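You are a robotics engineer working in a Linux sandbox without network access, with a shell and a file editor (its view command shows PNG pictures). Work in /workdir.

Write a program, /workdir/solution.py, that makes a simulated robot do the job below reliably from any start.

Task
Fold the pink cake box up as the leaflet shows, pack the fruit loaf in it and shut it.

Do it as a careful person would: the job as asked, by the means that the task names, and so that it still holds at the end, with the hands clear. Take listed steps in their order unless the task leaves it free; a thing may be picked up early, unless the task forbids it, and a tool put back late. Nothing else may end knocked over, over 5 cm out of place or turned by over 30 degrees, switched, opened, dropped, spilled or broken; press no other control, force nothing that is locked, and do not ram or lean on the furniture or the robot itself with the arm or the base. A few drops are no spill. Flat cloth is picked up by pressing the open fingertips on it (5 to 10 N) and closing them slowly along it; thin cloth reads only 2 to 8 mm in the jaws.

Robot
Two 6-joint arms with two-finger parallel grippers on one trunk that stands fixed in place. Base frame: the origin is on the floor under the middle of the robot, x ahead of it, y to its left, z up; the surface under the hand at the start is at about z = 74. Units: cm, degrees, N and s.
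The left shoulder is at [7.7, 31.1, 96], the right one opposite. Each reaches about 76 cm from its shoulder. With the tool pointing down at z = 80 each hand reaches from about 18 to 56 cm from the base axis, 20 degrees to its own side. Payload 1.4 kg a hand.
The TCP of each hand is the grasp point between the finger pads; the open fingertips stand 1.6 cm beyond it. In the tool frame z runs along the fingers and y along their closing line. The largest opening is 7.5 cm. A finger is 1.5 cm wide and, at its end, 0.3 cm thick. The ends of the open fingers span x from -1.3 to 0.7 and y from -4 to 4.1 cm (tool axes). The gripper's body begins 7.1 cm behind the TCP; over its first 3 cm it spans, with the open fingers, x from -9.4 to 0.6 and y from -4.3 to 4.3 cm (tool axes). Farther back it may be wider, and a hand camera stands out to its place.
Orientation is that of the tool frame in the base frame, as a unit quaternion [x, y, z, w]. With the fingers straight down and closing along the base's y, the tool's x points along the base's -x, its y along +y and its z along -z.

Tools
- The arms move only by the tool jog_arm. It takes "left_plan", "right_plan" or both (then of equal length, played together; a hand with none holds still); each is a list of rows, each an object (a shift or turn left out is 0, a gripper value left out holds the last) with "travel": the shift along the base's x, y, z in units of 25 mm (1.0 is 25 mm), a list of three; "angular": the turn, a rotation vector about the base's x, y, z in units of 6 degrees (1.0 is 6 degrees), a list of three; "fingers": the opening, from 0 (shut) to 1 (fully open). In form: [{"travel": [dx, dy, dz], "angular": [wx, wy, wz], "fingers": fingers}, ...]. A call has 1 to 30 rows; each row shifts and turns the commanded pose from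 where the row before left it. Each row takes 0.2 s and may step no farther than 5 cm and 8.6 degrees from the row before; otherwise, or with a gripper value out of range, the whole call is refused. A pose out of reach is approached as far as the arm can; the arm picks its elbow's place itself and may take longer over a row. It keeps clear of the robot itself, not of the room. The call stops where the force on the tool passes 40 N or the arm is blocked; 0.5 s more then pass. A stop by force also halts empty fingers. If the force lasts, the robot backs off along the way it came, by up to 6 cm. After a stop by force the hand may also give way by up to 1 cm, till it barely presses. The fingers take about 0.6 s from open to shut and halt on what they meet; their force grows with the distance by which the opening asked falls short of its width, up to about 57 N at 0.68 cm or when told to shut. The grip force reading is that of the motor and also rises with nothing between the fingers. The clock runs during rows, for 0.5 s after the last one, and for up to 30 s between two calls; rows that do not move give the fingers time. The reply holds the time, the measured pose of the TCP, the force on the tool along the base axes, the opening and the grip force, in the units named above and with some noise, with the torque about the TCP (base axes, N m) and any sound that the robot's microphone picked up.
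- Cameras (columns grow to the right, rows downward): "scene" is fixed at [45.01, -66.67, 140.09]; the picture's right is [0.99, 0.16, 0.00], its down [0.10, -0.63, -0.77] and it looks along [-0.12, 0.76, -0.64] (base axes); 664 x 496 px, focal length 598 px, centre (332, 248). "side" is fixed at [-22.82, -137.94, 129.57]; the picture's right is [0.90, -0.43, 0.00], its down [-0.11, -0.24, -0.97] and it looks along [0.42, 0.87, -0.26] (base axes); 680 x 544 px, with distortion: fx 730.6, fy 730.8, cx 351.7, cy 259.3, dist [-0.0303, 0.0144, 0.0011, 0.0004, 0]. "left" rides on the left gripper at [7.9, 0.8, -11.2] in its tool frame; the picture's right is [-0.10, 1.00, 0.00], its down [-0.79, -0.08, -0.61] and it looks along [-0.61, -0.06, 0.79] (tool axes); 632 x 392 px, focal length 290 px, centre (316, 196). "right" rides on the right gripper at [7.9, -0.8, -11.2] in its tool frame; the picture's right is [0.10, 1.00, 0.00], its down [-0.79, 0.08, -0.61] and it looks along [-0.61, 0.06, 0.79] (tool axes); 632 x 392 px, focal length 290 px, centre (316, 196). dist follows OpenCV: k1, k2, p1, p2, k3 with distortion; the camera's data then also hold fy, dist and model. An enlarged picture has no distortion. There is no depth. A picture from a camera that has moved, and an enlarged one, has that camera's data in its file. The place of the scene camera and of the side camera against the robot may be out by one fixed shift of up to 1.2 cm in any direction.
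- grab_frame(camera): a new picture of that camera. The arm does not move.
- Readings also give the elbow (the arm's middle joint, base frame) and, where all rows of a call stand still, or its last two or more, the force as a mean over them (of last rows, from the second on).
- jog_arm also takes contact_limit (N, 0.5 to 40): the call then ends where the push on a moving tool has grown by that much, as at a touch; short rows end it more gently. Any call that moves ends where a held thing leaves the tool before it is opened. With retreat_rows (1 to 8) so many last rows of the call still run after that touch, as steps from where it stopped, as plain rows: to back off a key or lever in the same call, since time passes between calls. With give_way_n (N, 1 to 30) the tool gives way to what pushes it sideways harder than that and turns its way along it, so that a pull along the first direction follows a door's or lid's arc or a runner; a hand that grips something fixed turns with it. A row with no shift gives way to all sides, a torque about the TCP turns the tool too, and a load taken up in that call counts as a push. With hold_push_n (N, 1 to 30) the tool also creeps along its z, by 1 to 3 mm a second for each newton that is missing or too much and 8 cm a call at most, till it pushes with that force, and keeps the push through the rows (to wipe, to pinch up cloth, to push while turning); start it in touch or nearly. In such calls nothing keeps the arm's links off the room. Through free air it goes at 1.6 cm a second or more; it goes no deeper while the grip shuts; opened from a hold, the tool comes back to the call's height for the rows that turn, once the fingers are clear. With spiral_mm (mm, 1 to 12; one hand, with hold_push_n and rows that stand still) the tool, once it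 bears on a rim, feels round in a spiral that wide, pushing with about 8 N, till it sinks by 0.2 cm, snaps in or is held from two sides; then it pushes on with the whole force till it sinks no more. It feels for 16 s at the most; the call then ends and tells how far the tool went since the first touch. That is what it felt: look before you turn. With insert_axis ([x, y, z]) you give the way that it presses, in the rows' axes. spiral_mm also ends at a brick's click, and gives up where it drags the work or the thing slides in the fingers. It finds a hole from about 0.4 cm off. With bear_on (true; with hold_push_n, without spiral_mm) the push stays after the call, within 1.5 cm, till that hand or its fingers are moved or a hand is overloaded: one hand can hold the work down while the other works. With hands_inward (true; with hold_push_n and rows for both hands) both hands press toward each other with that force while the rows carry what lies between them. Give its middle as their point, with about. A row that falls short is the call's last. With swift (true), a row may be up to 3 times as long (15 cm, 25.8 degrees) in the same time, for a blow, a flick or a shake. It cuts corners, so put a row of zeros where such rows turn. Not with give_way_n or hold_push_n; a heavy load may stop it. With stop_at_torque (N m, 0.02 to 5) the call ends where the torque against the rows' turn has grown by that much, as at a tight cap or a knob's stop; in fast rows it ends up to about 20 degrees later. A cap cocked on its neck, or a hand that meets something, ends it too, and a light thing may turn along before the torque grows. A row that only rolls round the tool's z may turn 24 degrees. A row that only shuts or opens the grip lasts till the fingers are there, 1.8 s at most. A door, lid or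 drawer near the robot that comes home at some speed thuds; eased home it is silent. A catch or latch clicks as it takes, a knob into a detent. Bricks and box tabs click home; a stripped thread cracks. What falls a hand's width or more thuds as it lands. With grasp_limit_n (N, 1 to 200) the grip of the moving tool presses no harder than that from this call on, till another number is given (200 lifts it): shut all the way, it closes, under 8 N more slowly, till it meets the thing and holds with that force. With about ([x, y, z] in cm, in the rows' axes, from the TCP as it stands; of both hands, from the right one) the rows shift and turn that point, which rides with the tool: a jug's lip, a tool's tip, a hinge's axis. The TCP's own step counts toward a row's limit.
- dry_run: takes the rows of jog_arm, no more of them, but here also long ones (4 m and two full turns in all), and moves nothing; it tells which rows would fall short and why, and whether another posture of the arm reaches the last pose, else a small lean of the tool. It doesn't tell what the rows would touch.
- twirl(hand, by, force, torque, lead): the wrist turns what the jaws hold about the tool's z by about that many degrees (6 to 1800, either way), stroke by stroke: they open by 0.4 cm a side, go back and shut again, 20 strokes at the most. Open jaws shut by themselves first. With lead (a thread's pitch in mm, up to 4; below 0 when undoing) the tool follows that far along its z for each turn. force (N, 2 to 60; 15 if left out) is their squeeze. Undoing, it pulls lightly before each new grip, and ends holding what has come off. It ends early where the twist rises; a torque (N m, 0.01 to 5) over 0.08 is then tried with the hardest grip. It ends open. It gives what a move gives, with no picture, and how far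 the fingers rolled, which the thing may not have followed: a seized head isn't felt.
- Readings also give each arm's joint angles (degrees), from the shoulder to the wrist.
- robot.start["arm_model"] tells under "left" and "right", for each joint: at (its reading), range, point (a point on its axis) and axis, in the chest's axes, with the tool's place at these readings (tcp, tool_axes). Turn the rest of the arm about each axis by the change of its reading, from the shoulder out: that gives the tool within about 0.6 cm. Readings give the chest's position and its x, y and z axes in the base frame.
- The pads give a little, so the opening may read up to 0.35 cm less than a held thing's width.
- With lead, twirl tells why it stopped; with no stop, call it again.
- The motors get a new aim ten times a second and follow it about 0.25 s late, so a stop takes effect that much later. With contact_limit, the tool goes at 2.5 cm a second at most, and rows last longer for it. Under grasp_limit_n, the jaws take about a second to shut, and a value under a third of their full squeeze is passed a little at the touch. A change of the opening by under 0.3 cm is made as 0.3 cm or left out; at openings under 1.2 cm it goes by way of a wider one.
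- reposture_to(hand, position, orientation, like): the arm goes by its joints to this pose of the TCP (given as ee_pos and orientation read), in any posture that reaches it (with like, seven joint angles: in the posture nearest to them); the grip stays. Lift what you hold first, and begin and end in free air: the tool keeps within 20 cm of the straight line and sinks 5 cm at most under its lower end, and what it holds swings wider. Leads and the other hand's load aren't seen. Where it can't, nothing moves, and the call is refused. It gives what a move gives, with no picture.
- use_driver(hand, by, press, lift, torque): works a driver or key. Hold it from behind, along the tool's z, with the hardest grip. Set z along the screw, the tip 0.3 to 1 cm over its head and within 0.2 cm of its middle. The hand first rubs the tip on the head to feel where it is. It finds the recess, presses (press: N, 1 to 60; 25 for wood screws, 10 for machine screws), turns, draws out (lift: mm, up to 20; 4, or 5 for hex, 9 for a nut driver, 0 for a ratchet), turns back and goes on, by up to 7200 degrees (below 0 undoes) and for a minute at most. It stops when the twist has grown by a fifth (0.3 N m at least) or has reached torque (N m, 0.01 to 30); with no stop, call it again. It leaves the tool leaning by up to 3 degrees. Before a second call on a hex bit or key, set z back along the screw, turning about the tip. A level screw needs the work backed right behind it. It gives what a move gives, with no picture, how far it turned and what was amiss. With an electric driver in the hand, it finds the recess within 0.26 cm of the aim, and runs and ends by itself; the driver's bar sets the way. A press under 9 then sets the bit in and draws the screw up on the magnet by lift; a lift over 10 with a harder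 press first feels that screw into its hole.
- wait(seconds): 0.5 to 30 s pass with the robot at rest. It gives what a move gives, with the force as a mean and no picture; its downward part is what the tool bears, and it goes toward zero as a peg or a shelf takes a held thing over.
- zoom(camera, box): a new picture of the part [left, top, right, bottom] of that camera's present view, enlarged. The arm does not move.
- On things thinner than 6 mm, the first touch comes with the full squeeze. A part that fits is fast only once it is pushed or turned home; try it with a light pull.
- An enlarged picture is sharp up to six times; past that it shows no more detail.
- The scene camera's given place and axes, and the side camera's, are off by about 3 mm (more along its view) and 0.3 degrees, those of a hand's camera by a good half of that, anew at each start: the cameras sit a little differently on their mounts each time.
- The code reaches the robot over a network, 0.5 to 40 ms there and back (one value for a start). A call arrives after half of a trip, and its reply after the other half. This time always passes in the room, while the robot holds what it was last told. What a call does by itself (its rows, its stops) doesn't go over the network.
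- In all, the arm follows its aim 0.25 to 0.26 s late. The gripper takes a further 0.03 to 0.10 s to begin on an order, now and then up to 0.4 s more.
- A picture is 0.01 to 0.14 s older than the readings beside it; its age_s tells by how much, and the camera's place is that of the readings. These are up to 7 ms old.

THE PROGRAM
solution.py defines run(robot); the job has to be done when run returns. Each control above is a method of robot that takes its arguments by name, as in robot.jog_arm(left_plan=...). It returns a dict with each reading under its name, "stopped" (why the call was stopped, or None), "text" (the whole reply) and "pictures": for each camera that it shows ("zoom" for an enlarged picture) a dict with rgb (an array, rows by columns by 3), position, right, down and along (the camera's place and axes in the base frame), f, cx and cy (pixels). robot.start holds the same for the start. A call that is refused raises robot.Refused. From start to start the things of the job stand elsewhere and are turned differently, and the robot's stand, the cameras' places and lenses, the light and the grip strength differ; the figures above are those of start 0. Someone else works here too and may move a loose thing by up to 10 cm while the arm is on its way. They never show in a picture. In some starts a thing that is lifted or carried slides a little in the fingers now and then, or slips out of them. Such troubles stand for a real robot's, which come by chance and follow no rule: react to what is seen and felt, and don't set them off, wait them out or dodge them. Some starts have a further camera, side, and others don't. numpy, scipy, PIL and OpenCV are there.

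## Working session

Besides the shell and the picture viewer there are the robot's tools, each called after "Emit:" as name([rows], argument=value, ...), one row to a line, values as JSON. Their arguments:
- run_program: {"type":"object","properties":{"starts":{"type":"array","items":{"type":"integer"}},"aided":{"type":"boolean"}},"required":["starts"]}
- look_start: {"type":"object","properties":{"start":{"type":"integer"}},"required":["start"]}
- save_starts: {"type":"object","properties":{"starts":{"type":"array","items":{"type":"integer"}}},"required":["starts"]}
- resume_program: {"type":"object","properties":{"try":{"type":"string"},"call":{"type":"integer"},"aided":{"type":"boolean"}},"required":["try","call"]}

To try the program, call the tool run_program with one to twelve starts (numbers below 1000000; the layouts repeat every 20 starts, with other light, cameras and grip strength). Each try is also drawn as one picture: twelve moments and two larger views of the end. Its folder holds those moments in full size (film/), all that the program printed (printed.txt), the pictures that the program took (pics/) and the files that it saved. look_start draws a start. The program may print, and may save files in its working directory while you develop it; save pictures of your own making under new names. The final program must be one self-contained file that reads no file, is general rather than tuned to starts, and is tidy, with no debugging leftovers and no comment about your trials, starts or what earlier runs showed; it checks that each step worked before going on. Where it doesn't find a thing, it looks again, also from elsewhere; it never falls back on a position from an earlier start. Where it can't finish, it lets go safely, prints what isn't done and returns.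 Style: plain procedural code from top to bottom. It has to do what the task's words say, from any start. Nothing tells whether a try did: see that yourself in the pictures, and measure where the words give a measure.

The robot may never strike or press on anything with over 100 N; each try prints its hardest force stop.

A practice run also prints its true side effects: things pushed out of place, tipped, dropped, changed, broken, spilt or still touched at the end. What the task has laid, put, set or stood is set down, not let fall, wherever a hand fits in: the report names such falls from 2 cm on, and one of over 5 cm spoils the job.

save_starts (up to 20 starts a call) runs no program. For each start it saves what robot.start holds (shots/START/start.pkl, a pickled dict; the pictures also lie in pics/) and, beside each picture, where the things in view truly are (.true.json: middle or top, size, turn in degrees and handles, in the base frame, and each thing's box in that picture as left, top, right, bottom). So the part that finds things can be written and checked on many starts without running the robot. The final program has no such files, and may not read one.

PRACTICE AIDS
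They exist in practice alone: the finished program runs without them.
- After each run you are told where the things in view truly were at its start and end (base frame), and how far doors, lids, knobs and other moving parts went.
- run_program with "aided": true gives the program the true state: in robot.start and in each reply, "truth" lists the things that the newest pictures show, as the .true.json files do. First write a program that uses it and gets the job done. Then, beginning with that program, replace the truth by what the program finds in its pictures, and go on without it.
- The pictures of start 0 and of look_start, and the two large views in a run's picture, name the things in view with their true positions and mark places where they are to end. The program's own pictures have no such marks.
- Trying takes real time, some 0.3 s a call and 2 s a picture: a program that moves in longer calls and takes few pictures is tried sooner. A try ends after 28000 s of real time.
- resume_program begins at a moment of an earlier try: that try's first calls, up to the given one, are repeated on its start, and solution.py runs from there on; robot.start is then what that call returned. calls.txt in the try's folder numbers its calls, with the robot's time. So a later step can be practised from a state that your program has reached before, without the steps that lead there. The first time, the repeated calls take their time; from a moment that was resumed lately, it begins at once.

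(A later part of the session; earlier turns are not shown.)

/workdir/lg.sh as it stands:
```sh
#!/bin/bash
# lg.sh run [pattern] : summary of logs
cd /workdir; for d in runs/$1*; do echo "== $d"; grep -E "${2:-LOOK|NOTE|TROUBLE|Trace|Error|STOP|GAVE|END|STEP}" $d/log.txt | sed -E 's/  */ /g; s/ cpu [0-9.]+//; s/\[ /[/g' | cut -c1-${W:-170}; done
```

Emit:
run_program(starts=[5,7,12], aided=true)

```text
start 5: the program ran to its end; ended at 365 s after 199 calls; force stops 0; side effects: cake box front is still touched; cake box inner is still touched; picture: runs/063_start5/film.png
truly, at the start (base frame, cm): pink cake box middle [46.1, 16.9, 74.1], turned -83.0 degrees; fruit loaf middle [52.4, -9.3, 75.5], turned -76.0 degrees; pink cake box inside top [46.2, 16.9, 74.3], turned -83.0 degrees; pink cake box wall top middle [35.3, 15.6, 74.1], turned to -0.0 degrees (shut 90.0, open 0.0); pink cake box inner wall middle [32.4, 15.3, 74.1], turned to 0.0 degrees (shut 90.0, open 0.0); pink cake box front wall middle [38.3, 16.0, 74.1], turned to -0.0 degrees (shut 90.0, open 0.0); pink cake box left front ear middle [37.2, 26.2, 74.1], turned to -0.0 degrees (shut 90.0, open 0.0); pink cake box left side middle [44.9, 27.1, 74.1], turned to -0.0 degrees (shut 90.0, open 0.0); pink cake box right front ear middle [39.6, 5.8, 74.1], turned to -0.0 degrees (shut 90.0, open 0.0); pink cake box right side middle [47.3, 6.7, 74.1], turned to -0.0 degrees (shut 90.0, open 0.0); pink cake box back wall middle [53.9, 17.8, 74.1], turned to -0.0 degrees (shut 90.0, open 0.0); pink cake box left back ear middle [52.6, 28.0, 74.1], turned to 0.0 degrees (shut 90.0, open 0.0); pink cake box right back ear middle [55.0, 7.6, 74.1], turned to 0.0 degrees (shut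 90.0, open 0.0); pink cake box lid middle [61.1, 18.7, 74.1], turned to -0.0 degrees (shut 90.0, open 0.0); pink cake box left lid wing middle [60.3, 27.6, 74.1], turned to 0.0 degrees (shut 90.0, open 0.0); pink cake box right lid wing middle [62.4, 9.8, 74.1], turned to 0.0 degrees (shut 90.0, open 0.0)
truly, at the end (base frame, cm): pink cake box middle [37.5, -3.1, 79.7], turned 0.0 degrees; fruit loaf middle [50.1, -25.1, 75.5], turned 180.0 degrees; pink cake box inside top [37.5, -2.9, 79.8], turned 0.0 degrees; pink cake box left front ear middle [33.8, -7.9, 83.9], turned to 90.0 degrees (shut 90.0, open 0.0); pink cake box front wall middle [38.3, -8.2, 82.2], turned to 90.5 degrees (shut 90.0, open 0.0); pink cake box inner wall middle [38.5, -7.6, 82.5], turned to 121.5 degrees (shut 90.0, open 0.0); pink cake box wall top middle [39.3, -7.9, 84.8], turned to 57.9 degrees (shut 90.0, open 0.0); pink cake box lid middle [37.5, 12.0, 79.5], turned to -0.4 degrees (shut 90.0, open 0.0); pink cake box left side middle [31.1, -3.1, 84.8], turned to 87.9 degrees (shut 90.0, open 0.0); pink cake box left lid wing middle [29.0, 12.3, 82.5], turned to 0.2 degrees (shut 90.0, open 0.0); pink cake box right front ear middle [42.9, -7.9, 80.6], turned to 90.0 degrees (shut 90.0, open 0.0); pink cake box lid flap middle [37.5, 18.9, 79.4], turned to 0.2 degrees (shut 90.0, open 0.0); pink cake box left back ear middle [30.8, 4.7, 84.9], turned to -5.9 degrees (shut 90.0, open 0.0); pink cake box back wall middle [37.5, 4.7, 79.7], turned to -1.2 degrees (shut 90.0, open 0.0); pink cake box right side middle [45.7, -3.1, 79.6], turned to 87.9 degrees (shut 90.0, open 0.0); pink cake box right lid wing middle [46.0, 12.2, 76.5], turned to 0.6 degrees (shut 90.0, open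 0.0)
truly, parts that move: pink cake box wall top turns from 90 (shut) to 0 (open) degrees: -0 at the start, -1 to 59.2 on the way, 57.9 at the end; pink cake box inner wall turns from 90 (shut) to 0 (open) degrees: 0 at the start, 0 to 127.6 on the way, 121.5 at the end; pink cake box front wall turns from 90 (shut) to 0 (open) degrees: -0 at the start, -0.4 to 90.5 on the way, 90.5 at the end; pink cake box left front ear turns from 90 (shut) to 0 (open) degrees: -0 at the start, -17.9 to 148.8 on the way, 90 at the end; pink cake box left side turns from 90 (shut) to 0 (open) degrees: -0 at the start, -0 to 142.6 on the way, 87.9 at the end; pink cake box right front ear turns from 90 (shut) to 0 (open) degrees: -0 at the start, -22.9 to 148.5 on the way, 90 at the end; pink cake box right side turns from 90 (shut) to 0 (open) degrees: -0 at the start, -0 to 144.5 on the way, 87.9 at the end; pink cake box back wall turns from 90 (shut) to 0 (open) degrees: -0 at the start, -1.2 to 1 on the way, -1.2 at the end

start 7: the program ran to its end; ended at 37 s after 28 calls; force stops 1, the hardest at 40 N; side effects: cake box left side is still touched; picture: runs/063_start7/film.png
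truly, at the start (base frame, cm): pink cake box middle [41.9, 6.2, 74.1], turned -88.0 degrees; fruit loaf middle [43.1, -11.9, 75.5], turned 178.0 degrees; pink cake box inside top [42.0, 6.2, 74.3], turned -88.0 degrees; pink cake box left front ear middle [33.7, 16.1, 74.1], turned to -0.0 degrees (shut 90.0, open 0.0); pink cake box wall top middle [31.1, 5.7, 74.1], turned to -0.0 degrees (shut 90.0, open 0.0); pink cake box inner wall middle [28.1, 5.6, 74.1], turned to 0.0 degrees (shut 90.0, open 0.0); pink cake box front wall middle [34.0, 5.8, 74.1], turned to -0.0 degrees (shut 90.0, open 0.0); pink cake box right front ear middle [34.6, -4.5, 74.1], turned to -0.0 degrees (shut 90.0, open 0.0); pink cake box left side middle [41.4, 16.5, 74.1], turned to -0.0 degrees (shut 90.0, open 0.0); pink cake box right side middle [42.3, -4.1, 74.1], turned to -0.0 degrees (shut 90.0, open 0.0); pink cake box left back ear middle [49.2, 16.8, 74.1], turned to 0.0 degrees (shut 90.0, open 0.0); pink cake box back wall middle [49.7, 6.5, 74.1], turned to -0.0 degrees (shut 90.0, open 0.0); pink cake box right back ear middle [50.1, -3.8, 74.1], turned to 0.0 degrees (shut 90.0, open 0.0); pink cake box left lid wing middle [56.8, 15.8, 74.1], turned to 0.0 degrees (shut 90.0, open 0.0); pink cake box lid middle [57.0, 6.8, 74.1], turned to -0.0 degrees (shut 90.0, open 0.0); pink cake box right lid wing middle [57.6, -2.2, 74.1], turned to 0.0 degrees (shut 90.0, open 0.0)
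truly, at the end (base frame, cm): pink cake box middle [40.2, 0.5, 74.2], turned -92.0 degrees; fruit loaf middle [49.2, -26.2, 75.5], turned 180.0 degrees; pink cake box inside top [40.3, 0.5, 74.3], turned -92.0 degrees; pink cake box left side middle [40.5, 10.8, 74.1], turned to 0.0 degrees (shut 90.0, open 0.0); pink cake box right side middle [39.9, -9.8, 74.2], turned to -0.1 degrees (shut 90.0, open 0.0); pink cake box left back ear middle [48.2, 10.6, 74.2], turned to 0.1 degrees (shut 90.0, open 0.0); pink cake box right back ear middle [47.6, -10.0, 74.2], turned to 0.2 degrees (shut 90.0, open 0.0); pink cake box right front ear middle [32.1, -9.6, 74.2], turned to 0.3 degrees (shut 90.0, open 0.0); pink cake box left front ear middle [32.7, 11.0, 74.2], turned to 0.1 degrees (shut 90.0, open 0.0); pink cake box back wall middle [48.0, 0.3, 74.2], turned to 0.0 degrees (shut 90.0, open 0.0); pink cake box front wall middle [32.3, 0.7, 74.2], turned to 0.0 degrees (shut 90.0, open 0.0); pink cake box left lid wing middle [55.8, 9.0, 74.2], turned to 0.0 degrees (shut 90.0, open 0.0); pink cake box right lid wing middle [55.3, -9.0, 74.2], turned to 0.0 degrees (shut 90.0, open 0.0); pink cake box wall top middle [29.4, 0.8, 74.2], turned to -0.0 degrees (shut 90.0, open 0.0); pink cake box lid middle [55.3, 0.0, 74.2], turned to -0.0 degrees (shut 90.0, open 0.0); pink cake box inner wall middle [26.4, 0.9, 74.2], turned to 0.0 degrees (shut 90.0, open 0.0)
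truly, parts that move: pink cake box left front ear turns from 90 (shut) to 0 (open) degrees: -0 at the start, -0 to 0.1 on the way, 0.1 at the end; pink cake box wall top turns from 90 (shut) to 0 (open) degrees: -0 at the start, -0 to -0 on the way, -0 at the end; pink cake box inner wall turns from 90 (shut) to 0 (open) degrees: 0 at the start, 0 to 0 on the way, 0 at the end; pink cake box front wall turns from 90 (shut) to 0 (open) degrees: -0 at the start, -0 to -0 on the way, 0 at the end; pink cake box right front ear turns from 90 (shut) to 0 (open) degrees: -0 at the start, -0 to 0.3 on the way, 0.3 at the end; pink cake box left side turns from 90 (shut) to 0 (open) degrees: -0 at the start, -0 to -0 on the way, 0 at the end; pink cake box right side turns from 90 (shut) to 0 (open) degrees: -0 at the start, -0.1 to -0 on the way, -0.1 at the end; pink cake box left back ear turns from 90 (shut) to 0 (open) degrees: 0 at the start, 0 to 0.1 on the way, 0.1 at the end

start 12: the program ran to its end; ended at 392 s after 216 calls; force stops 1, the hardest at 40 N; side effects: cake box inner is still touched; picture: runs/063_start12/film.png
truly, at the start (base frame, cm): pink cake box middle [33.1, 9.8, 74.1], turned -123.0 degrees; fruit loaf middle [35.7, -21.8, 75.5], turned -139.0 degrees; pink cake box inside top [33.2, 9.7, 74.3], turned -123.0 degrees; pink cake box front wall middle [26.5, 14.0, 74.1], turned to -0.0 degrees (shut 90.0, open 0.0); pink cake box wall top middle [24.0, 15.6, 74.1], turned to -0.0 degrees (shut 90.0, open 0.0); pink cake box left side middle [38.7, 18.4, 74.1], turned to -0.0 degrees (shut 90.0, open 0.0); pink cake box left front ear middle [32.2, 22.6, 74.1], turned to -0.0 degrees (shut 90.0, open 0.0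); pink cake box back wall middle [39.7, 5.5, 74.1], turned to -0.0 degrees (shut 90.0, open 0.0); pink cake box inner wall middle [21.5, 17.2, 74.1], turned to -0.0 degrees (shut 90.0, open 0.0); pink cake box right side middle [27.5, 1.1, 74.1], turned to -0.0 degrees (shut 90.0, open 0.0); pink cake box right front ear middle [21.0, 5.3, 74.1], turned to -0.0 degrees (shut 90.0, open 0.0); pink cake box left back ear middle [45.2, 14.2, 74.1], turned to 0.0 degrees (shut 90.0, open 0.0); pink cake box right lid wing middle [41.1, -6.1, 74.1], turned to 0.0 degrees (shut 90.0, open 0.0); pink cake box right back ear middle [34.0, -3.1, 74.1], turned to 0.0 degrees (shut 90.0, open 0.0); pink cake box lid middle [45.8, 1.6, 74.1], turned to -0.0 degrees (shut 90.0, open 0.0); pink cake box left lid wing middle [50.9, 9.0, 74.1], turned to 0.0 degrees (shut 90.0, open 0.0)
truly, at the end (base frame, cm): pink cake box middle [39.3, -2.8, 74.1], turned 0.0 degrees; fruit loaf middle [50.6, -25.3, 75.5], turned -180.0 degrees; pink cake box inside top [39.3, -2.6, 74.3], turned 0.0 degrees; pink cake box inner wall middle [39.3, -7.5, 79.4], turned to 49.0 degrees (shut 90.0, open 0.0); pink cake box wall top middle [39.3, -10.3, 79.1], turned to 68.0 degrees (shut 90.0, open 0.0); pink cake box left front ear middle [34.6, -7.5, 76.8], turned to 91.8 degrees (shut 90.0, open 0.0); pink cake box front wall middle [39.3, -9.3, 76.5], turned to 61.1 degrees (shut 90.0, open 0.0); pink cake box left side middle [31.7, -2.8, 76.8], turned to 90.1 degrees (shut 90.0, open 0.0); pink cake box right front ear middle [44.0, -7.5, 76.8], turned to 92.8 degrees (shut 90.0, open 0.0); pink cake box right side middle [46.9, -2.8, 76.8], turned to 90.1 degrees (shut 90.0, open 0.0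); pink cake box lid middle [39.3, 12.3, 74.2], turned to 0.1 degrees (shut 90.0, open 0.0); pink cake box left back ear middle [31.3, 4.9, 76.8], turned to -6.3 degrees (shut 90.0, open 0.0); pink cake box left lid wing middle [30.3, 12.6, 74.2], turned to 0.2 degrees (shut 90.0, open 0.0); pink cake box lid flap middle [39.3, 19.2, 74.2], turned to 0.1 degrees (shut 90.0, open 0.0); pink cake box back wall middle [39.3, 5.0, 74.1], turned to -0.0 degrees (shut 90.0, open 0.0); pink cake box right back ear middle [47.3, 4.9, 76.8], turned to -6.5 degrees (shut 90.0, open 0.0)
truly, parts that move: pink cake box front wall turns from 90 (shut) to 0 (open) degrees: -0 at the start, -1.1 to 91.7 on the way, 61.1 at the end; pink cake box wall top turns from 90 (shut) to 0 (open) degrees: -0 at the start, -0 to 99.5 on the way, 68 at the end; pink cake box left side turns from 90 (shut) to 0 (open) degrees: -0 at the start, -0 to 142.8 on the way, 90.1 at the end; pink cake box left front ear turns from 90 (shut) to 0 (open) degrees: -0 at the start, -18.3 to 147.2 on the way, 91.8 at the end; pink cake box back wall turns from 90 (shut) to 0 (open) degrees: -0 at the start, -0 to 0.8 on the way, -0 at the end; pink cake box inner wall turns from 90 (shut) to 0 (open) degrees: -0 at the start, -0 to 59.8 on the way, 49 at the end; pink cake box right side turns from 90 (shut) to 0 (open) degrees: -0 at the start, -0 to 142.9 on the way, 90.1 at the end; pink cake box right front ear turns from 90 (shut) to 0 (open) degrees: -0 at the start, -18.6 to 149.6 on the way, 92.8 at the end
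```

```bash
cd /workdir && ./lg.sh 063 'TROUBLE|NOTE|STEP|END|Trace' && echo && tail -22 runs/063_start7/log.txt | cut -c1-220
```

```text
== runs/063_start12
STEP 0 find the blank #0 t0
STEP 1 put the loaf aside #0 t0
STEP 2 place the blank #20 t27
STEP 3 fold the right side up #58 t86
STEP 4 fold the left side up #80 t134
STEP 5 turn the right front ear in #102 t181
STEP 6 turn the left front ear in #125 t226
STEP 7 fold and lock the front wall #148 t272
 NOTE 213 stops so far: 1, the hardest at 40 N
 NOTE 213 stopped in row 9 (right hand): the force on the tool passed its limit at 40 N (the readings are from after the stop); the commanded pose is now the measured one
TROUBLE fold_front () stopped in row 9 (right hand): the force on the tool passed its limit at 40 N (the readings are from after the stop); the commanded pose is now the 
== runs/063_start5
STEP 0 find the blank #0 t0
STEP 1 put the loaf aside #0 t0
STEP 2 place the blank #20 t29
STEP 3 fold the right side up #46 t71
STEP 4 fold the left side up #68 t120
STEP 5 turn the right front ear in #90 t167
STEP 6 turn the left front ear in #113 t214
STEP 7 fold and lock the front wall #136 t259
 NOTE 187 stopped in row 4 (right hand): the held thing left the tool; the commanded pose is now the measured one
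 NOTE 189 stopped in row 6 (right hand): the held thing left the tool; the commanded pose is now the measured one
TROUBLE fold_front () the box is not where it was #196
== runs/063_start7
STEP 0 find the blank #0 t0
STEP 1 put the loaf aside #0 t0
STEP 2 place the blank #20 t27
 NOTE 25 stops so far: 1, the hardest at 40 N
 NOTE 25 stopped in row 9 (right hand): the force on the tool passed its limit at 40 N (the readings are from after the stop); the commanded pose is now the measured one
TROUBLE place_blank () stopped in row 9 (right hand): the force on the tool passed its limit at 40 N (the readings are from after the stop); the commanded pose is now the

STEP 0 find the blank #0 t0
LOOK 1 locate:True #0 agree 234/235 321/322 300/301 284/307 err [-0.2  0.1  0.5]  cpu 2.6
STEP 1 put the loaf aside #0 t0
LOAF 5 scene [ 41.9 -11.8 178.6   4.1] err [-1.2  0.1  0.6]
LOAF 6 right [ 42.7 -11.8 177.5   1.2] err [-0.4  0.1 -0.5]
LOAF 7 side [ 43.  -12.2 177.5   0.5] err [-0.1 -0.3 -0.5]
 t take_loaf:1355 #6 t7 | box [41.9 6.2 -88. ] | loaf [43.1 -11.9 178. 1.5]
LOAF 8 right [ 42.9 -11.3 177.9   0.9] err [-0.2  0.6 -0.1]
 m take_loaf:1365 #11 t12 | r tip [17.6 -0.4 0.7] off [0. -0.2 -0.2] F [-0. 0. 1.] w 7.50
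 g take_loaf:1367 #15 t19 | loaf [43.1 -11.6 178. 1.5] | r tip [17.2 0.4 1.6] off [-0.4 0.6 0.6] F [-1. 3. -0.] w 4.52
 m park_loaf:1393 #16 t22 | loaf [49.6 -26.2 179. 2.1] | r tip [32.3 6.4 2.1] off [0.2 0.1 -0.1] F [1. -9. -1.] w 4.52
 m put_loaf:1379 #17 t23 | loaf [49.2 -26.2 180. 1.5] | r tip [32.2 6.1 1.4] off [0.1 -0.1 0.3] F [0. -1. 4.] w 4.52
 g put_loaf:1380 #18 t25 | r tip [32.3 5.9 0.9] off [0.2 -0.3 -0.2] F [-0. -0. 2.] w 7.50
 m put_loaf:1382 #19 t27 | r tip [32.3 6.5 9.3] off [0.2 0.3 0.3] F [-1. 0. -2.] w 7.50
LOAF 9 right [ 49.3 -25.7 179.8   0.8] err [ 0.1  0.5 -0.2]
STEP 2 place the blank #20 t27
 t drag:902 #23 t32 
 m drag:903 #24 t34 | l tip [-10.5 2.4 0.4] off [-0.2 -0.2 0.1] F [-0. -1. 19.] w 0.00 | r tip [10.5 2. 0.6] off [-0.1 -0.3 0.3] F [3. -6. 21.] w 0.00
  NOTE 25 stops so far: 1, the hardest at 40 N
  NOTE 25 stopped in row 9 (right hand): the force on the tool passed its limit at 40 N (the readings are from after the stop); the commanded pose is now the measured one
 m drag:909 #25 t37 | box [40.2 0.5 -92. ] | l tip [-3.2 0.7 0.7] off [0. 0. 0.] F [0. 1. 3.] w 0.00 | r tip [19.6 -1.7 0.4] off [0. 0. 0.] F [-0. 0. 0.] w 0.00
TROUBLE place_blank () stopped in row 9 (right hand): the force on the tool passed its limit at 40 N (the readings are from after the stop); the commanded pose is now the measured one #25
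```

```bash
cd /workdir && for s in 5 12; do echo == $s; sed -n '/STEP 7/,$p' runs/063_start$s/log.txt | cut -c1-210; done
```

```text
== 5
STEP 7 fold and lock the front wall #136 t259
 t carry_by_side:957 #139 t264 
LOOK 34 carry_by_side:958 #140 agree 132/135 err [ 0.3 -0.2  0.4] bearL -0/-6 bearR -0/-9 cpu 0.1
 m carry_by_side:959 #141 t266 | r tip [8.2 -1.7 3.7] off [0.2 0.3 -0.1] F [1. 0. 2.] w 3.01
 g pinch_card:868 #142 t267 sideR 90 | box [39.5 -0.1 -91. ] | r tip [8.1 -1.7 3.7] off [0.1 0.3 -0.1] F [0. 1. 6.] w 0.22
 m slide_held:945 #143 t272 | box [38.5 -2.9 0. ] | r tip [5.1 6.6 4.1] off [-0.1 0.2 0.3] F [6. -7. -0.] w 0.22
 g carry_by_side:962 #147 t276 sideR 86 | r tip [8.2 -2. 3.8] off [0.2 0. 0. ] F [4. 3. -1.] w 3.01
 m carry_by_side:963 #148 t278 | r tip [8. -2.2 8.9] off [0. -0.2 -0.1] F [-1. -0. -3.] w 3.01
LOOK 35 carry_by_side:964 #149 agree 124/128 err [ 0.1 -0.4 -0.6] bearL -0/-6 bearR -0/-9 cpu 0.1
 t lift_edge:1009 #152 t284 
LOOK 36 lift_edge:1010 #154 agree 169/194 139/152 err [ 0.2 -0.3 -0.2] bearL -0/-6 bearR -0/-9 cpu 0.3
 m lift_edge:1011 #155 t286 | l tip [-2.5 0.2 2. ] off [0.1 0.2 -0. ] F [0. 0. 2.] w 0.00 | r tip [-4.5 -15.3 2.3] off [-0.4 0. -0.3] F [0. 1. 2.] w 3.90
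 m press:874 #156 t287 | l tip [-2.4 0.2 0.7] off [0.2 0.2 -0.1] F [0. -1. 1.] w 0.00
 m press:875 #157 t289 | l tip [-2.9 0.8 -0.3] off [-0.3 0.8 -0.5] F [1. -2. 27.] w 0.00
 m lift_edge:1014 #158 t291 | r tip [-4.5 -15.4 0.5] off [-0.4 -0.1 -0. ] F [-2. 1. 9.] w 3.90
 m lift_edge:1015 #159 t293 | r tip [-4.5 -13.8 0.7] off [-0.4 0.8 0.2] F [-5. -22. 7.] w 4.06 | l tip [-2.7 0. 0.3] off [-0.1 0. 0. ] F [-2. 11. 28.] w 0.00
 m lift_edge:1022 #160 t298 inner 51 top 10 | r tip [-4.4 -11.4 5.5] off [-0.3 0.6 0.2] F [-1. -9. 5.] w 3.94
 m lift_edge:1023 #161 t299 inner 23 top -0 | r tip [-4.3 -16.2 5.1] off [-0.2 0.2 -0.2] F [-0. 0. 2.] w 3.90 | l tip [-3. 0.8 -0.3] off [-0.4 0.8 -0.5] F [2. -2. 28.] w 0.00
 m raise_front:1115 #162 t301 | r tip [-2.7 -16.5 1.8] off [-0.1 0.1 -0.1] F [1. -1. 2.] w 3.90
 m raise_front:1116 #163 t303 | r tip [-2.8 -13.9 1.2] off [-0.2 -0.3 -0.1] F [5. -3. 0.] w 3.90
 m raise_front:1117 #164 t306 front 10 inner 46 top 10 | r tip [-2.7 -11.6 3.2] off [-0.1 0.5 0.1] F [-2. -3. 0.] w 0.19
 g pinch_card:868 #165 t307 | r tip [-2.7 -11.6 3.2] off [-0.1 0.5 0.1] F [-2. -2. 2.] w 0.19
 m raise_front:1120 #166 t310 front 57 inner 14 top -0 | box [38.2 -3.1 0. ] | r tip [-2.8 -8.9 7.3] off [-0.2 -0.7 -1.3] F [3. -1. -8.] w 0.19
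 w raise_front:1121 #167 t314 
 m raise_front:1122 #168 t315 front 42 inner 17 | r tip [-2.6 -10.7 5.9] off [-0. 0.5 -0.6] F [-0. 4. -3.] w 0.19
 g raise_front:1123 #169 t317 front 31 inner 20 | r tip [-2.5 -11.1 5.9] off [0.1 0.2 -0.6] F [-1. 0. 1.] w 3.01
 m raise_front:1124 #170 t319 front 29 | r tip [-2.7 -16.8 3.9] off [-0.1 0.2 -0.1] F [-0. -1. 1.] w 0.00
 m let_go:880 #171 t321 | l tip [-2.1 -0.2 1.9] off [0.5 -0.2 0.2] F [1. -1. -3.] w 0.00
 m roll_front:1141 #172 t323 | l tip [-3.1 3.3 1. ] off [-0.1 0.4 -0.5] F [4. -2. -3.] w 0.00
 m press:874 #173 t324 | l tip [-3.3 2.9 0.9] off [-0.3 -0. 0.1] F [1. 0. 2.] w 0.00
 m press:875 #174 t326 | l tip [-3.5 3.3 0.1] off [-0.5 0.4 -0.2] F [-1. 1. 24.] w 0.00
 m roll_front:1143 #175 t329 front 82 inner 27 top 3 | r tip [-2.8 -5.4 7.3] off [-0.2 -0.4 -0.2] F [1. -2. -2.] w 0.00
 m roll:1134 #176 t330 fearR 90 front 90 inner 34 top 6 | r tip [-2.8 -4.5 6.8] off [-0.2 0.7 0.2] F [0. -2. 4.] w 2.40
 m roll:1134 #177 t332 inner 59 top 16 | r tip [-2.7 -4. 5.6] off [-0.1 0.8 -0.3] F [-4. -3. 6.] w 3.23
 m roll:1134 #178 t334 inner 118 | r tip [-2.8 -5. 3.9] off [-0.2 -0.4 -1.3] F [-4. -1. 6.] w 3.55
 m let_go:880 #179 t336 inner 121 | l tip [-2.9 2.7 1.3] off [0.1 -0.2 0. ] F [-0. 0. -3.] w 0.00
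 m roll_front:1147 #180 t338 | l tip [-2.6 15.9 10.1] off [0.4 -0.1 0.1] F [-4. 3. 0.] w 0.00
 m roll:1134 #181 t340 inner 125 top 14 | r tip [-2.9 -4.5 3.5] off [-0.3 -0.1 -1.3] F [-4. -1. 5.] w 3.26
 m roll:1134 #182 t342 | r tip [-2.9 -4.1 3.3] off [-0.3 0. -1.1] F [-4. -3. 4.] w 2.98
 m roll:1134 #183 t343 inner 127 | r tip [-2.8 -4.1 3.2] off [-0.2 -0.1 -0.5] F [-5. -3. 4.] w 2.69
 m roll:1134 #184 t345 top 20 | r tip [-2.8 -4.1 2.9] off [-0.2 -0. 0.1] F [-4. -3. 6.] w 2.56
 m roll:1134 #185 t346 | r tip [-2.7 -3.8 2. ] off [-0.1 -0. 0.2] F [-4. -3. 6.] w 3.01
 m roll:1134 #186 t348 sideL 87 top 23 | box [38.3 -3.4 0. ] | r tip [-2.6 -3.8 1. ] off [0. -0.1 0.3] F [-1. -0. 5.] w 3.17
  NOTE 187 stopped in row 4 (right hand): the held thing left the tool; the commanded pose is now the measured one
 m roll_front:1151 #188 t351 top 26 | box [38.4 -3.7 0. ] | r tip [-2.3 -4.5 0.3] off [0.3 0.3 0. ] F [4. 5. 3.] w 3.01
  NOTE 189 stopped in row 6 (right hand): the held thing left the tool; the commanded pose is now the measured one
 m lock_front:1157 #190 t354 inner 122 top 46 | box [37.9 -3.6 1. ] | r tip [-2.8 -4.9 2.1] off [-0.2 -0.2 -0.1] F [0. -0. -3.] w 1.82
 g lock_front:1158 #191 t356 top 58 | box [38. -3.2 0. ] | r tip [-2.8 -4.9 2.2] off [-0.2 -0.2 0. ] F [0. 1. -0.] w 0.86
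 m lock_front:1159 #192 t358 inner 120 | box [37.7 -3.6 1. ] | r tip [-3.1 -5.4 0.2] off [-0.5 -0.7 -0.6] F [-1. -0. 19.] w 0.90
 m lock_front:1160 #193 t360 | box [37.8 -3.2 0. ] | r tip [-3.1 -4.8 0.9] off [-0.5 -0.1 -0.3] F [1. 0. 0.] w 0.86
 g lock_front:1161 #194 t362 front 89 inner 111 top 45 | box [37.8 -4. 1. ] | r tip [-3.1 -4.7 1.1] off [-0.5 0.1 -0.1] F [-0. 1. -3.] w 2.98
 m lock_front:1164 #195 t365 front 90 inner 122 sideR 88 top 58 | box [37.5 -3.1 0. ] tilt 20 | r tip [-3.1 -4.8 7.4] off [-0.5 -0. -0.1] F [-0. -1. 0.] w 0.83
LOOK 38 lock_front:1165 #196 agree 5/69 err [ 1.  -0.3 -0.2] bearL -0/-6 bearR -0/-9 inner 100/122 top 80/58 cpu 0.1
TROUBLE fold_front () the box is not where it was #196
== 12
STEP 7 fold and lock the front wall #148 t272
 t carry_by_side:957 #151 t276 
LOOK 38 carry_by_side:958 #152 agree 126/129 err [-0.7  0.1  0. ] bearL 0/-6 bearR -0/-6 cpu 0.1
 m carry_by_side:959 #153 t278 | r tip [8.1 -1.9 3.8] off [0. 0.1 0. ] F [1. 2. 2.] w 2.98
 g pinch_card:868 #154 t280 sideR 89 | box [39.5 0. -92. ] | r tip [7.9 -1.9 3.8] off [-0.1 0.1 -0. ] F [-1. 1. 5.] w 0.20
 m slide_held:945 #155 t285 sideR 91 | box [39.9 -3.1 -1. ] | r tip [5.2 8. 3.9] off [0.1 0.6 0.1] F [7. -7. 0.] w 0.20
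 g carry_by_side:962 #159 t289 sideR 85 | box [39.3 -3.1 0. ] | r tip [8.2 -2.1 3.8] off [0.1 -0.1 -0. ] F [-5. -4. 1.] w 3.01
 m carry_by_side:963 #160 t290 | r tip [8.1 -2.2 8.6] off [0.1 -0.2 -0.4] F [0. 0. -2.] w 3.01
LOOK 39 carry_by_side:964 #161 agree 130/178 err [-0.7 -0.1 -0.4] bearL 0/-6 bearR -0/-6 cpu 0.1
 t lift_edge:1009 #164 t296 
LOOK 40 lift_edge:1010 #166 agree 181/199 140/153 err [-0.7 -0.  -0. ] bearL 0/-6 bearR -0/-6 cpu 0.3
 m lift_edge:1011 #167 t298 | l tip [-2.7 0. 2.1] off [-0.1 0. 0.1] F [-0. -1. 2.] w 0.00 | r tip [-4.6 -15. 2.5] off [-0.5 0.2 -0. ] F [-0. 0. 2.] w 3.91
 m press:874 #168 t299 | l tip [-2.7 0. 0.9] off [-0.1 0. 0. ] F [-0. 0. 3.] w 0.00
 m press:875 #169 t301 | l tip [-3.6 0.4 -0.4] off [-1. 0.4 -0.6] F [3. -4. 26.] w 0.00
 m lift_edge:1014 #170 t303 | r tip [-4.6 -15.1 0.6] off [-0.5 0.2 0.1] F [-2. -1. 8.] w 3.89
 m lift_edge:1015 #171 t305 | r tip [-4.4 -13.8 0.8] off [-0.3 0.8 0.2] F [-2. -21. 8.] w 4.05 | l tip [-3.2 -0.2 -0.1] off [-0.6 -0.2 -0.3] F [-1. 9. 27.] w 0.00
 m lift_edge:1022 #172 t310 front 34 inner 12 top 16 | r tip [-4.6 -8.4 4.9] off [-0.5 3.6 -0.4] F [1. -2. -3.] w 3.93
 m lift_edge:1023 #173 t312 front 15 inner 5 top 7 | r tip [-3.7 -15.9 5.2] off [0.4 0.5 -0. ] F [-1. 1. 3.] w 3.91 | l tip [-3.7 0.4 -0.4] off [-1.1 0.4 -0.7] F [4. -6. 26.] w 0.00
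 m raise_front:1115 #174 t313 front 10 | r tip [-2.9 -16.4 1.9] off [-0.3 0.3 0.1] F [-1. 1. 3.] w 3.91
 m raise_front:1116 #175 t315 top 5 | r tip [-2.5 -13.7 1.2] off [0.1 -0.1 -0. ] F [4. -1. -2.] w 3.91
 m raise_front:1117 #176 t318 front 26 inner 18 top 20 | r tip [-2.9 -10.6 3.6] off [-0.3 1.5 0.5] F [-6. -1. 1.] w 0.20
 g pinch_card:868 #177 t319 | r tip [-2.9 -10.7 3.6] off [-0.3 1.4 0.5] F [-4. -1. 3.] w 0.20
 m raise_front:1120 #178 t322 front 59 inner 4 top 6 | r tip [-3.1 -8.3 6.2] off [-0.5 -0.2 -2.4] F [2. 2. -13.] w 0.20
 w raise_front:1121 #179 t326 
 m raise_front:1122 #180 t328 front 46 | r tip [-2.9 -9.7 5.3] off [-0.3 1.5 -1.2] F [1. 10. -9.] w 0.20
 g raise_front:1123 #181 t329 front 32 | r tip [-2.6 -11.2 5.3] off [-0. 0.1 -1.3] F [1. -0. -1.] w 2.99
 m raise_front:1124 #182 t331 | r tip [-2.6 -16.7 4. ] off [0. 0.3 -0. ] F [2. -2. 1.] w 0.00
 m let_go:880 #183 t334 | l tip [-2.6 0.1 1.2] off [-0. 0.1 -0.6] F [0. -0. -3.] w 0.00
 m roll_front:1141 #184 t335 | l tip [-3.2 3.2 0.9] off [-0.2 0.3 -0.6] F [4. -4. -2.] w 0.00
 m press:874 #185 t336 | l tip [-3. 3. 0.9] off [0. 0.1 0. ] F [0. -1. 3.] w 0.00
 m press:875 #186 t338 | l tip [-3.7 3.2 -0.1] off [-0.7 0.3 -0.4] F [1. -3. 19.] w 0.00
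 m roll_front:1143 #187 t341 front 83 inner 8 top 9 | r tip [-3.7 -5.5 6.9] off [-1.1 -0.5 -0.6] F [-3. -4. 2.] w 0.00
 m roll:1134 #188 t343 fearL 97 fearR 98 front 91 inner 10 top 17 | box [39.2 -2.8 0. ] | r tip [-3.4 -5.1 6.1] off [-0.8 0. -0.5] F [-2. -6. 5.] w 2.36
 m roll:1134 #189 t344 fearL 107 fearR 109 inner 14 top 49 | r tip [-3.5 -4.6 5.3] off [-0.9 0.2 -0.6] F [-3. -6. 8.] w 3.18
 m roll:1134 #190 t346 top 69 | r tip [-3.5 -4.8 5.1] off [-0.9 -0.3 -0.1] F [-3. -5. 13.] w 3.50
 m let_go:880 #191 t348 | l tip [-3. 3. 1.2] off [-0. 0.1 -0. ] F [-1. 0. -4.] w 0.00
 m roll_front:1147 #192 t351 top 71 | l tip [-2.9 15.9 10. ] off [0.1 -0.1 -0. ] F [-4. 2. 0.] w 0.00
 m roll:1134 #193 t352 top 73 | r tip [-3.5 -4.7 5.2] off [-0.9 -0.4 0.4] F [-3. -5. 16.] w 3.21
 m roll:1134 #194 t354 inner 12 sideL 88 sideR 88 top 78 | r tip [-3.5 -4.6 5.4] off [-0.9 -0.4 0.9] F [-3. -6. 17.] w 2.91
 m roll:1134 #195 t355 sideL 89 sideR 89 top 82 | r tip [-3.4 -4.4 5.4] off [-0.8 -0.5 1.7] F [-5. -7. 16.] w 2.58
 m roll:1134 #196 t356 | r tip [-3.4 -4.4 5.5] off [-0.8 -0.4 2.7] F [-3. -6. 19.] w 2.58
 m roll:1134 #197 t358 top 84 | r tip [-3.4 -4.6 5.4] off [-0.8 -0.8 3.6] F [-3. -7. 23.] w 3.11
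 m roll:1134 #198 t359 sideR 91 | r tip [-3.4 -4.6 5.3] off [-0.8 -0.9 4.6] F [-3. -9. 27.] w 3.09
 m roll_front:1151 #199 t361 sideL 91 top 87 | r tip [-3.2 -4.8 5.3] off [-0.6 0. 5. ] F [0. -1. 25.] w 3.13
 m lock_front:1157 #200 t363 fearL 97 fearR 106 top 89 | r tip [-3.3 -4.2 5.4] off [-0.7 0.6 3.2] F [0. -0. 11.] w 1.90
 g lock_front:1158 #201 t369 fearL 94 fearR 94 top 95 | r tip [-3.3 -4.2 5.4] off [-0.7 0.6 3.2] F [2. 0. 9.] w 1.29
 m lock_front:1159 #202 t372 inner 29 top 100 | r tip [-3.7 -4.4 4.3] off [-1.1 0.4 3.5] F [-2. -5. 38.] w 1.22
 m lock_front:1160 #203 t374 fearL 90 fearR 90 inner 60 | r tip [-3.3 -4.2 4. ] off [-0.7 0.6 2.8] F [4. 2. 10.] w 1.46
 g lock_front:1161 #204 t375 front 88 inner 44 top 91 | box [39.4 -3.2 1. ] | r tip [-2.9 -3.9 3.6] off [-0.3 0.8 2.4] F [1. -0. 3.] w 2.98
 m lock_front:1164 #205 t378 fearL 87 front 54 inner 32 sideL 85 sideR 85 top 65 | box [39.2 -2.7 -1. ] | r tip [-3.2 -4.4 7.2] off [-0.6 0.3 -0.3] F [1. -1. -2.] w 0.00
LOOK 42 lock_front:1165 #206 agree 87/94 err [-0.   0.1  2.1] bearL 0/-6 bearR -0/-6 front 90/54 inner 100/32 sideL 89/85 sideR 90/85 top 80/65 cpu 0.1
 m press:874 #207 t379 inner 37 top 74 | box [39.3 -2.7 0. ] | r tip [-3.2 -4.5 6.1] off [-0.6 0.3 -0.2] F [-6. -3. 2.] w 0.00
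 m press:875 #208 t381 front 53 inner 40 sideL 90 sideR 90 top 77 | r tip [-3.1 -4.6 5.5] off [-0.5 0.2 -0.2] F [-2. -3. 23.] w 0.00
 m lock_front:1167 #209 t384 front 58 inner 35 sideL 85 sideR 85 top 68 | r tip [-3.1 -4.5 7.3] off [-0.5 0.3 -0.2] F [-0. -1. -3.] w 2.99
 m lock_front:1171 #210 t385 fearL 91 fearR 92 front 61 inner 46 sideL 90 sideR 90 top 71 | r tip [-2.8 -3.9 5.4] off [-0.2 0.8 5.1] F [-0. -1. 27.] w 2.99
 m lock_front:1157 #211 t387 | r tip [-2.7 -4. 5.6] off [-0.1 0.8 3.4] F [2. 2. 11.] w 2.06
 g lock_front:1158 #212 t390 | r tip [-2.6 -3.7 5.6] off [-0. 1.1 3.4] F [2. 1. 8.] w 0.00
  NOTE 213 stops so far: 1, the hardest at 40 N
  NOTE 213 stopped in row 9 (right hand): the force on the tool passed its limit at 40 N (the readings are from after the stop); the commanded pose is now the measured one
 m lock_front:1159 #213 t392 inner 49 top 68 | r tip [-2.7 -3.6 5.6] off [0. 0. 0.] F [1. -0. 7.] w 0.00
TROUBLE fold_front () stopped in row 9 (right hand): the force on the tool passed its limit at 40 N (the readings are from after the stop); the commanded pose is now the measured one #213
```

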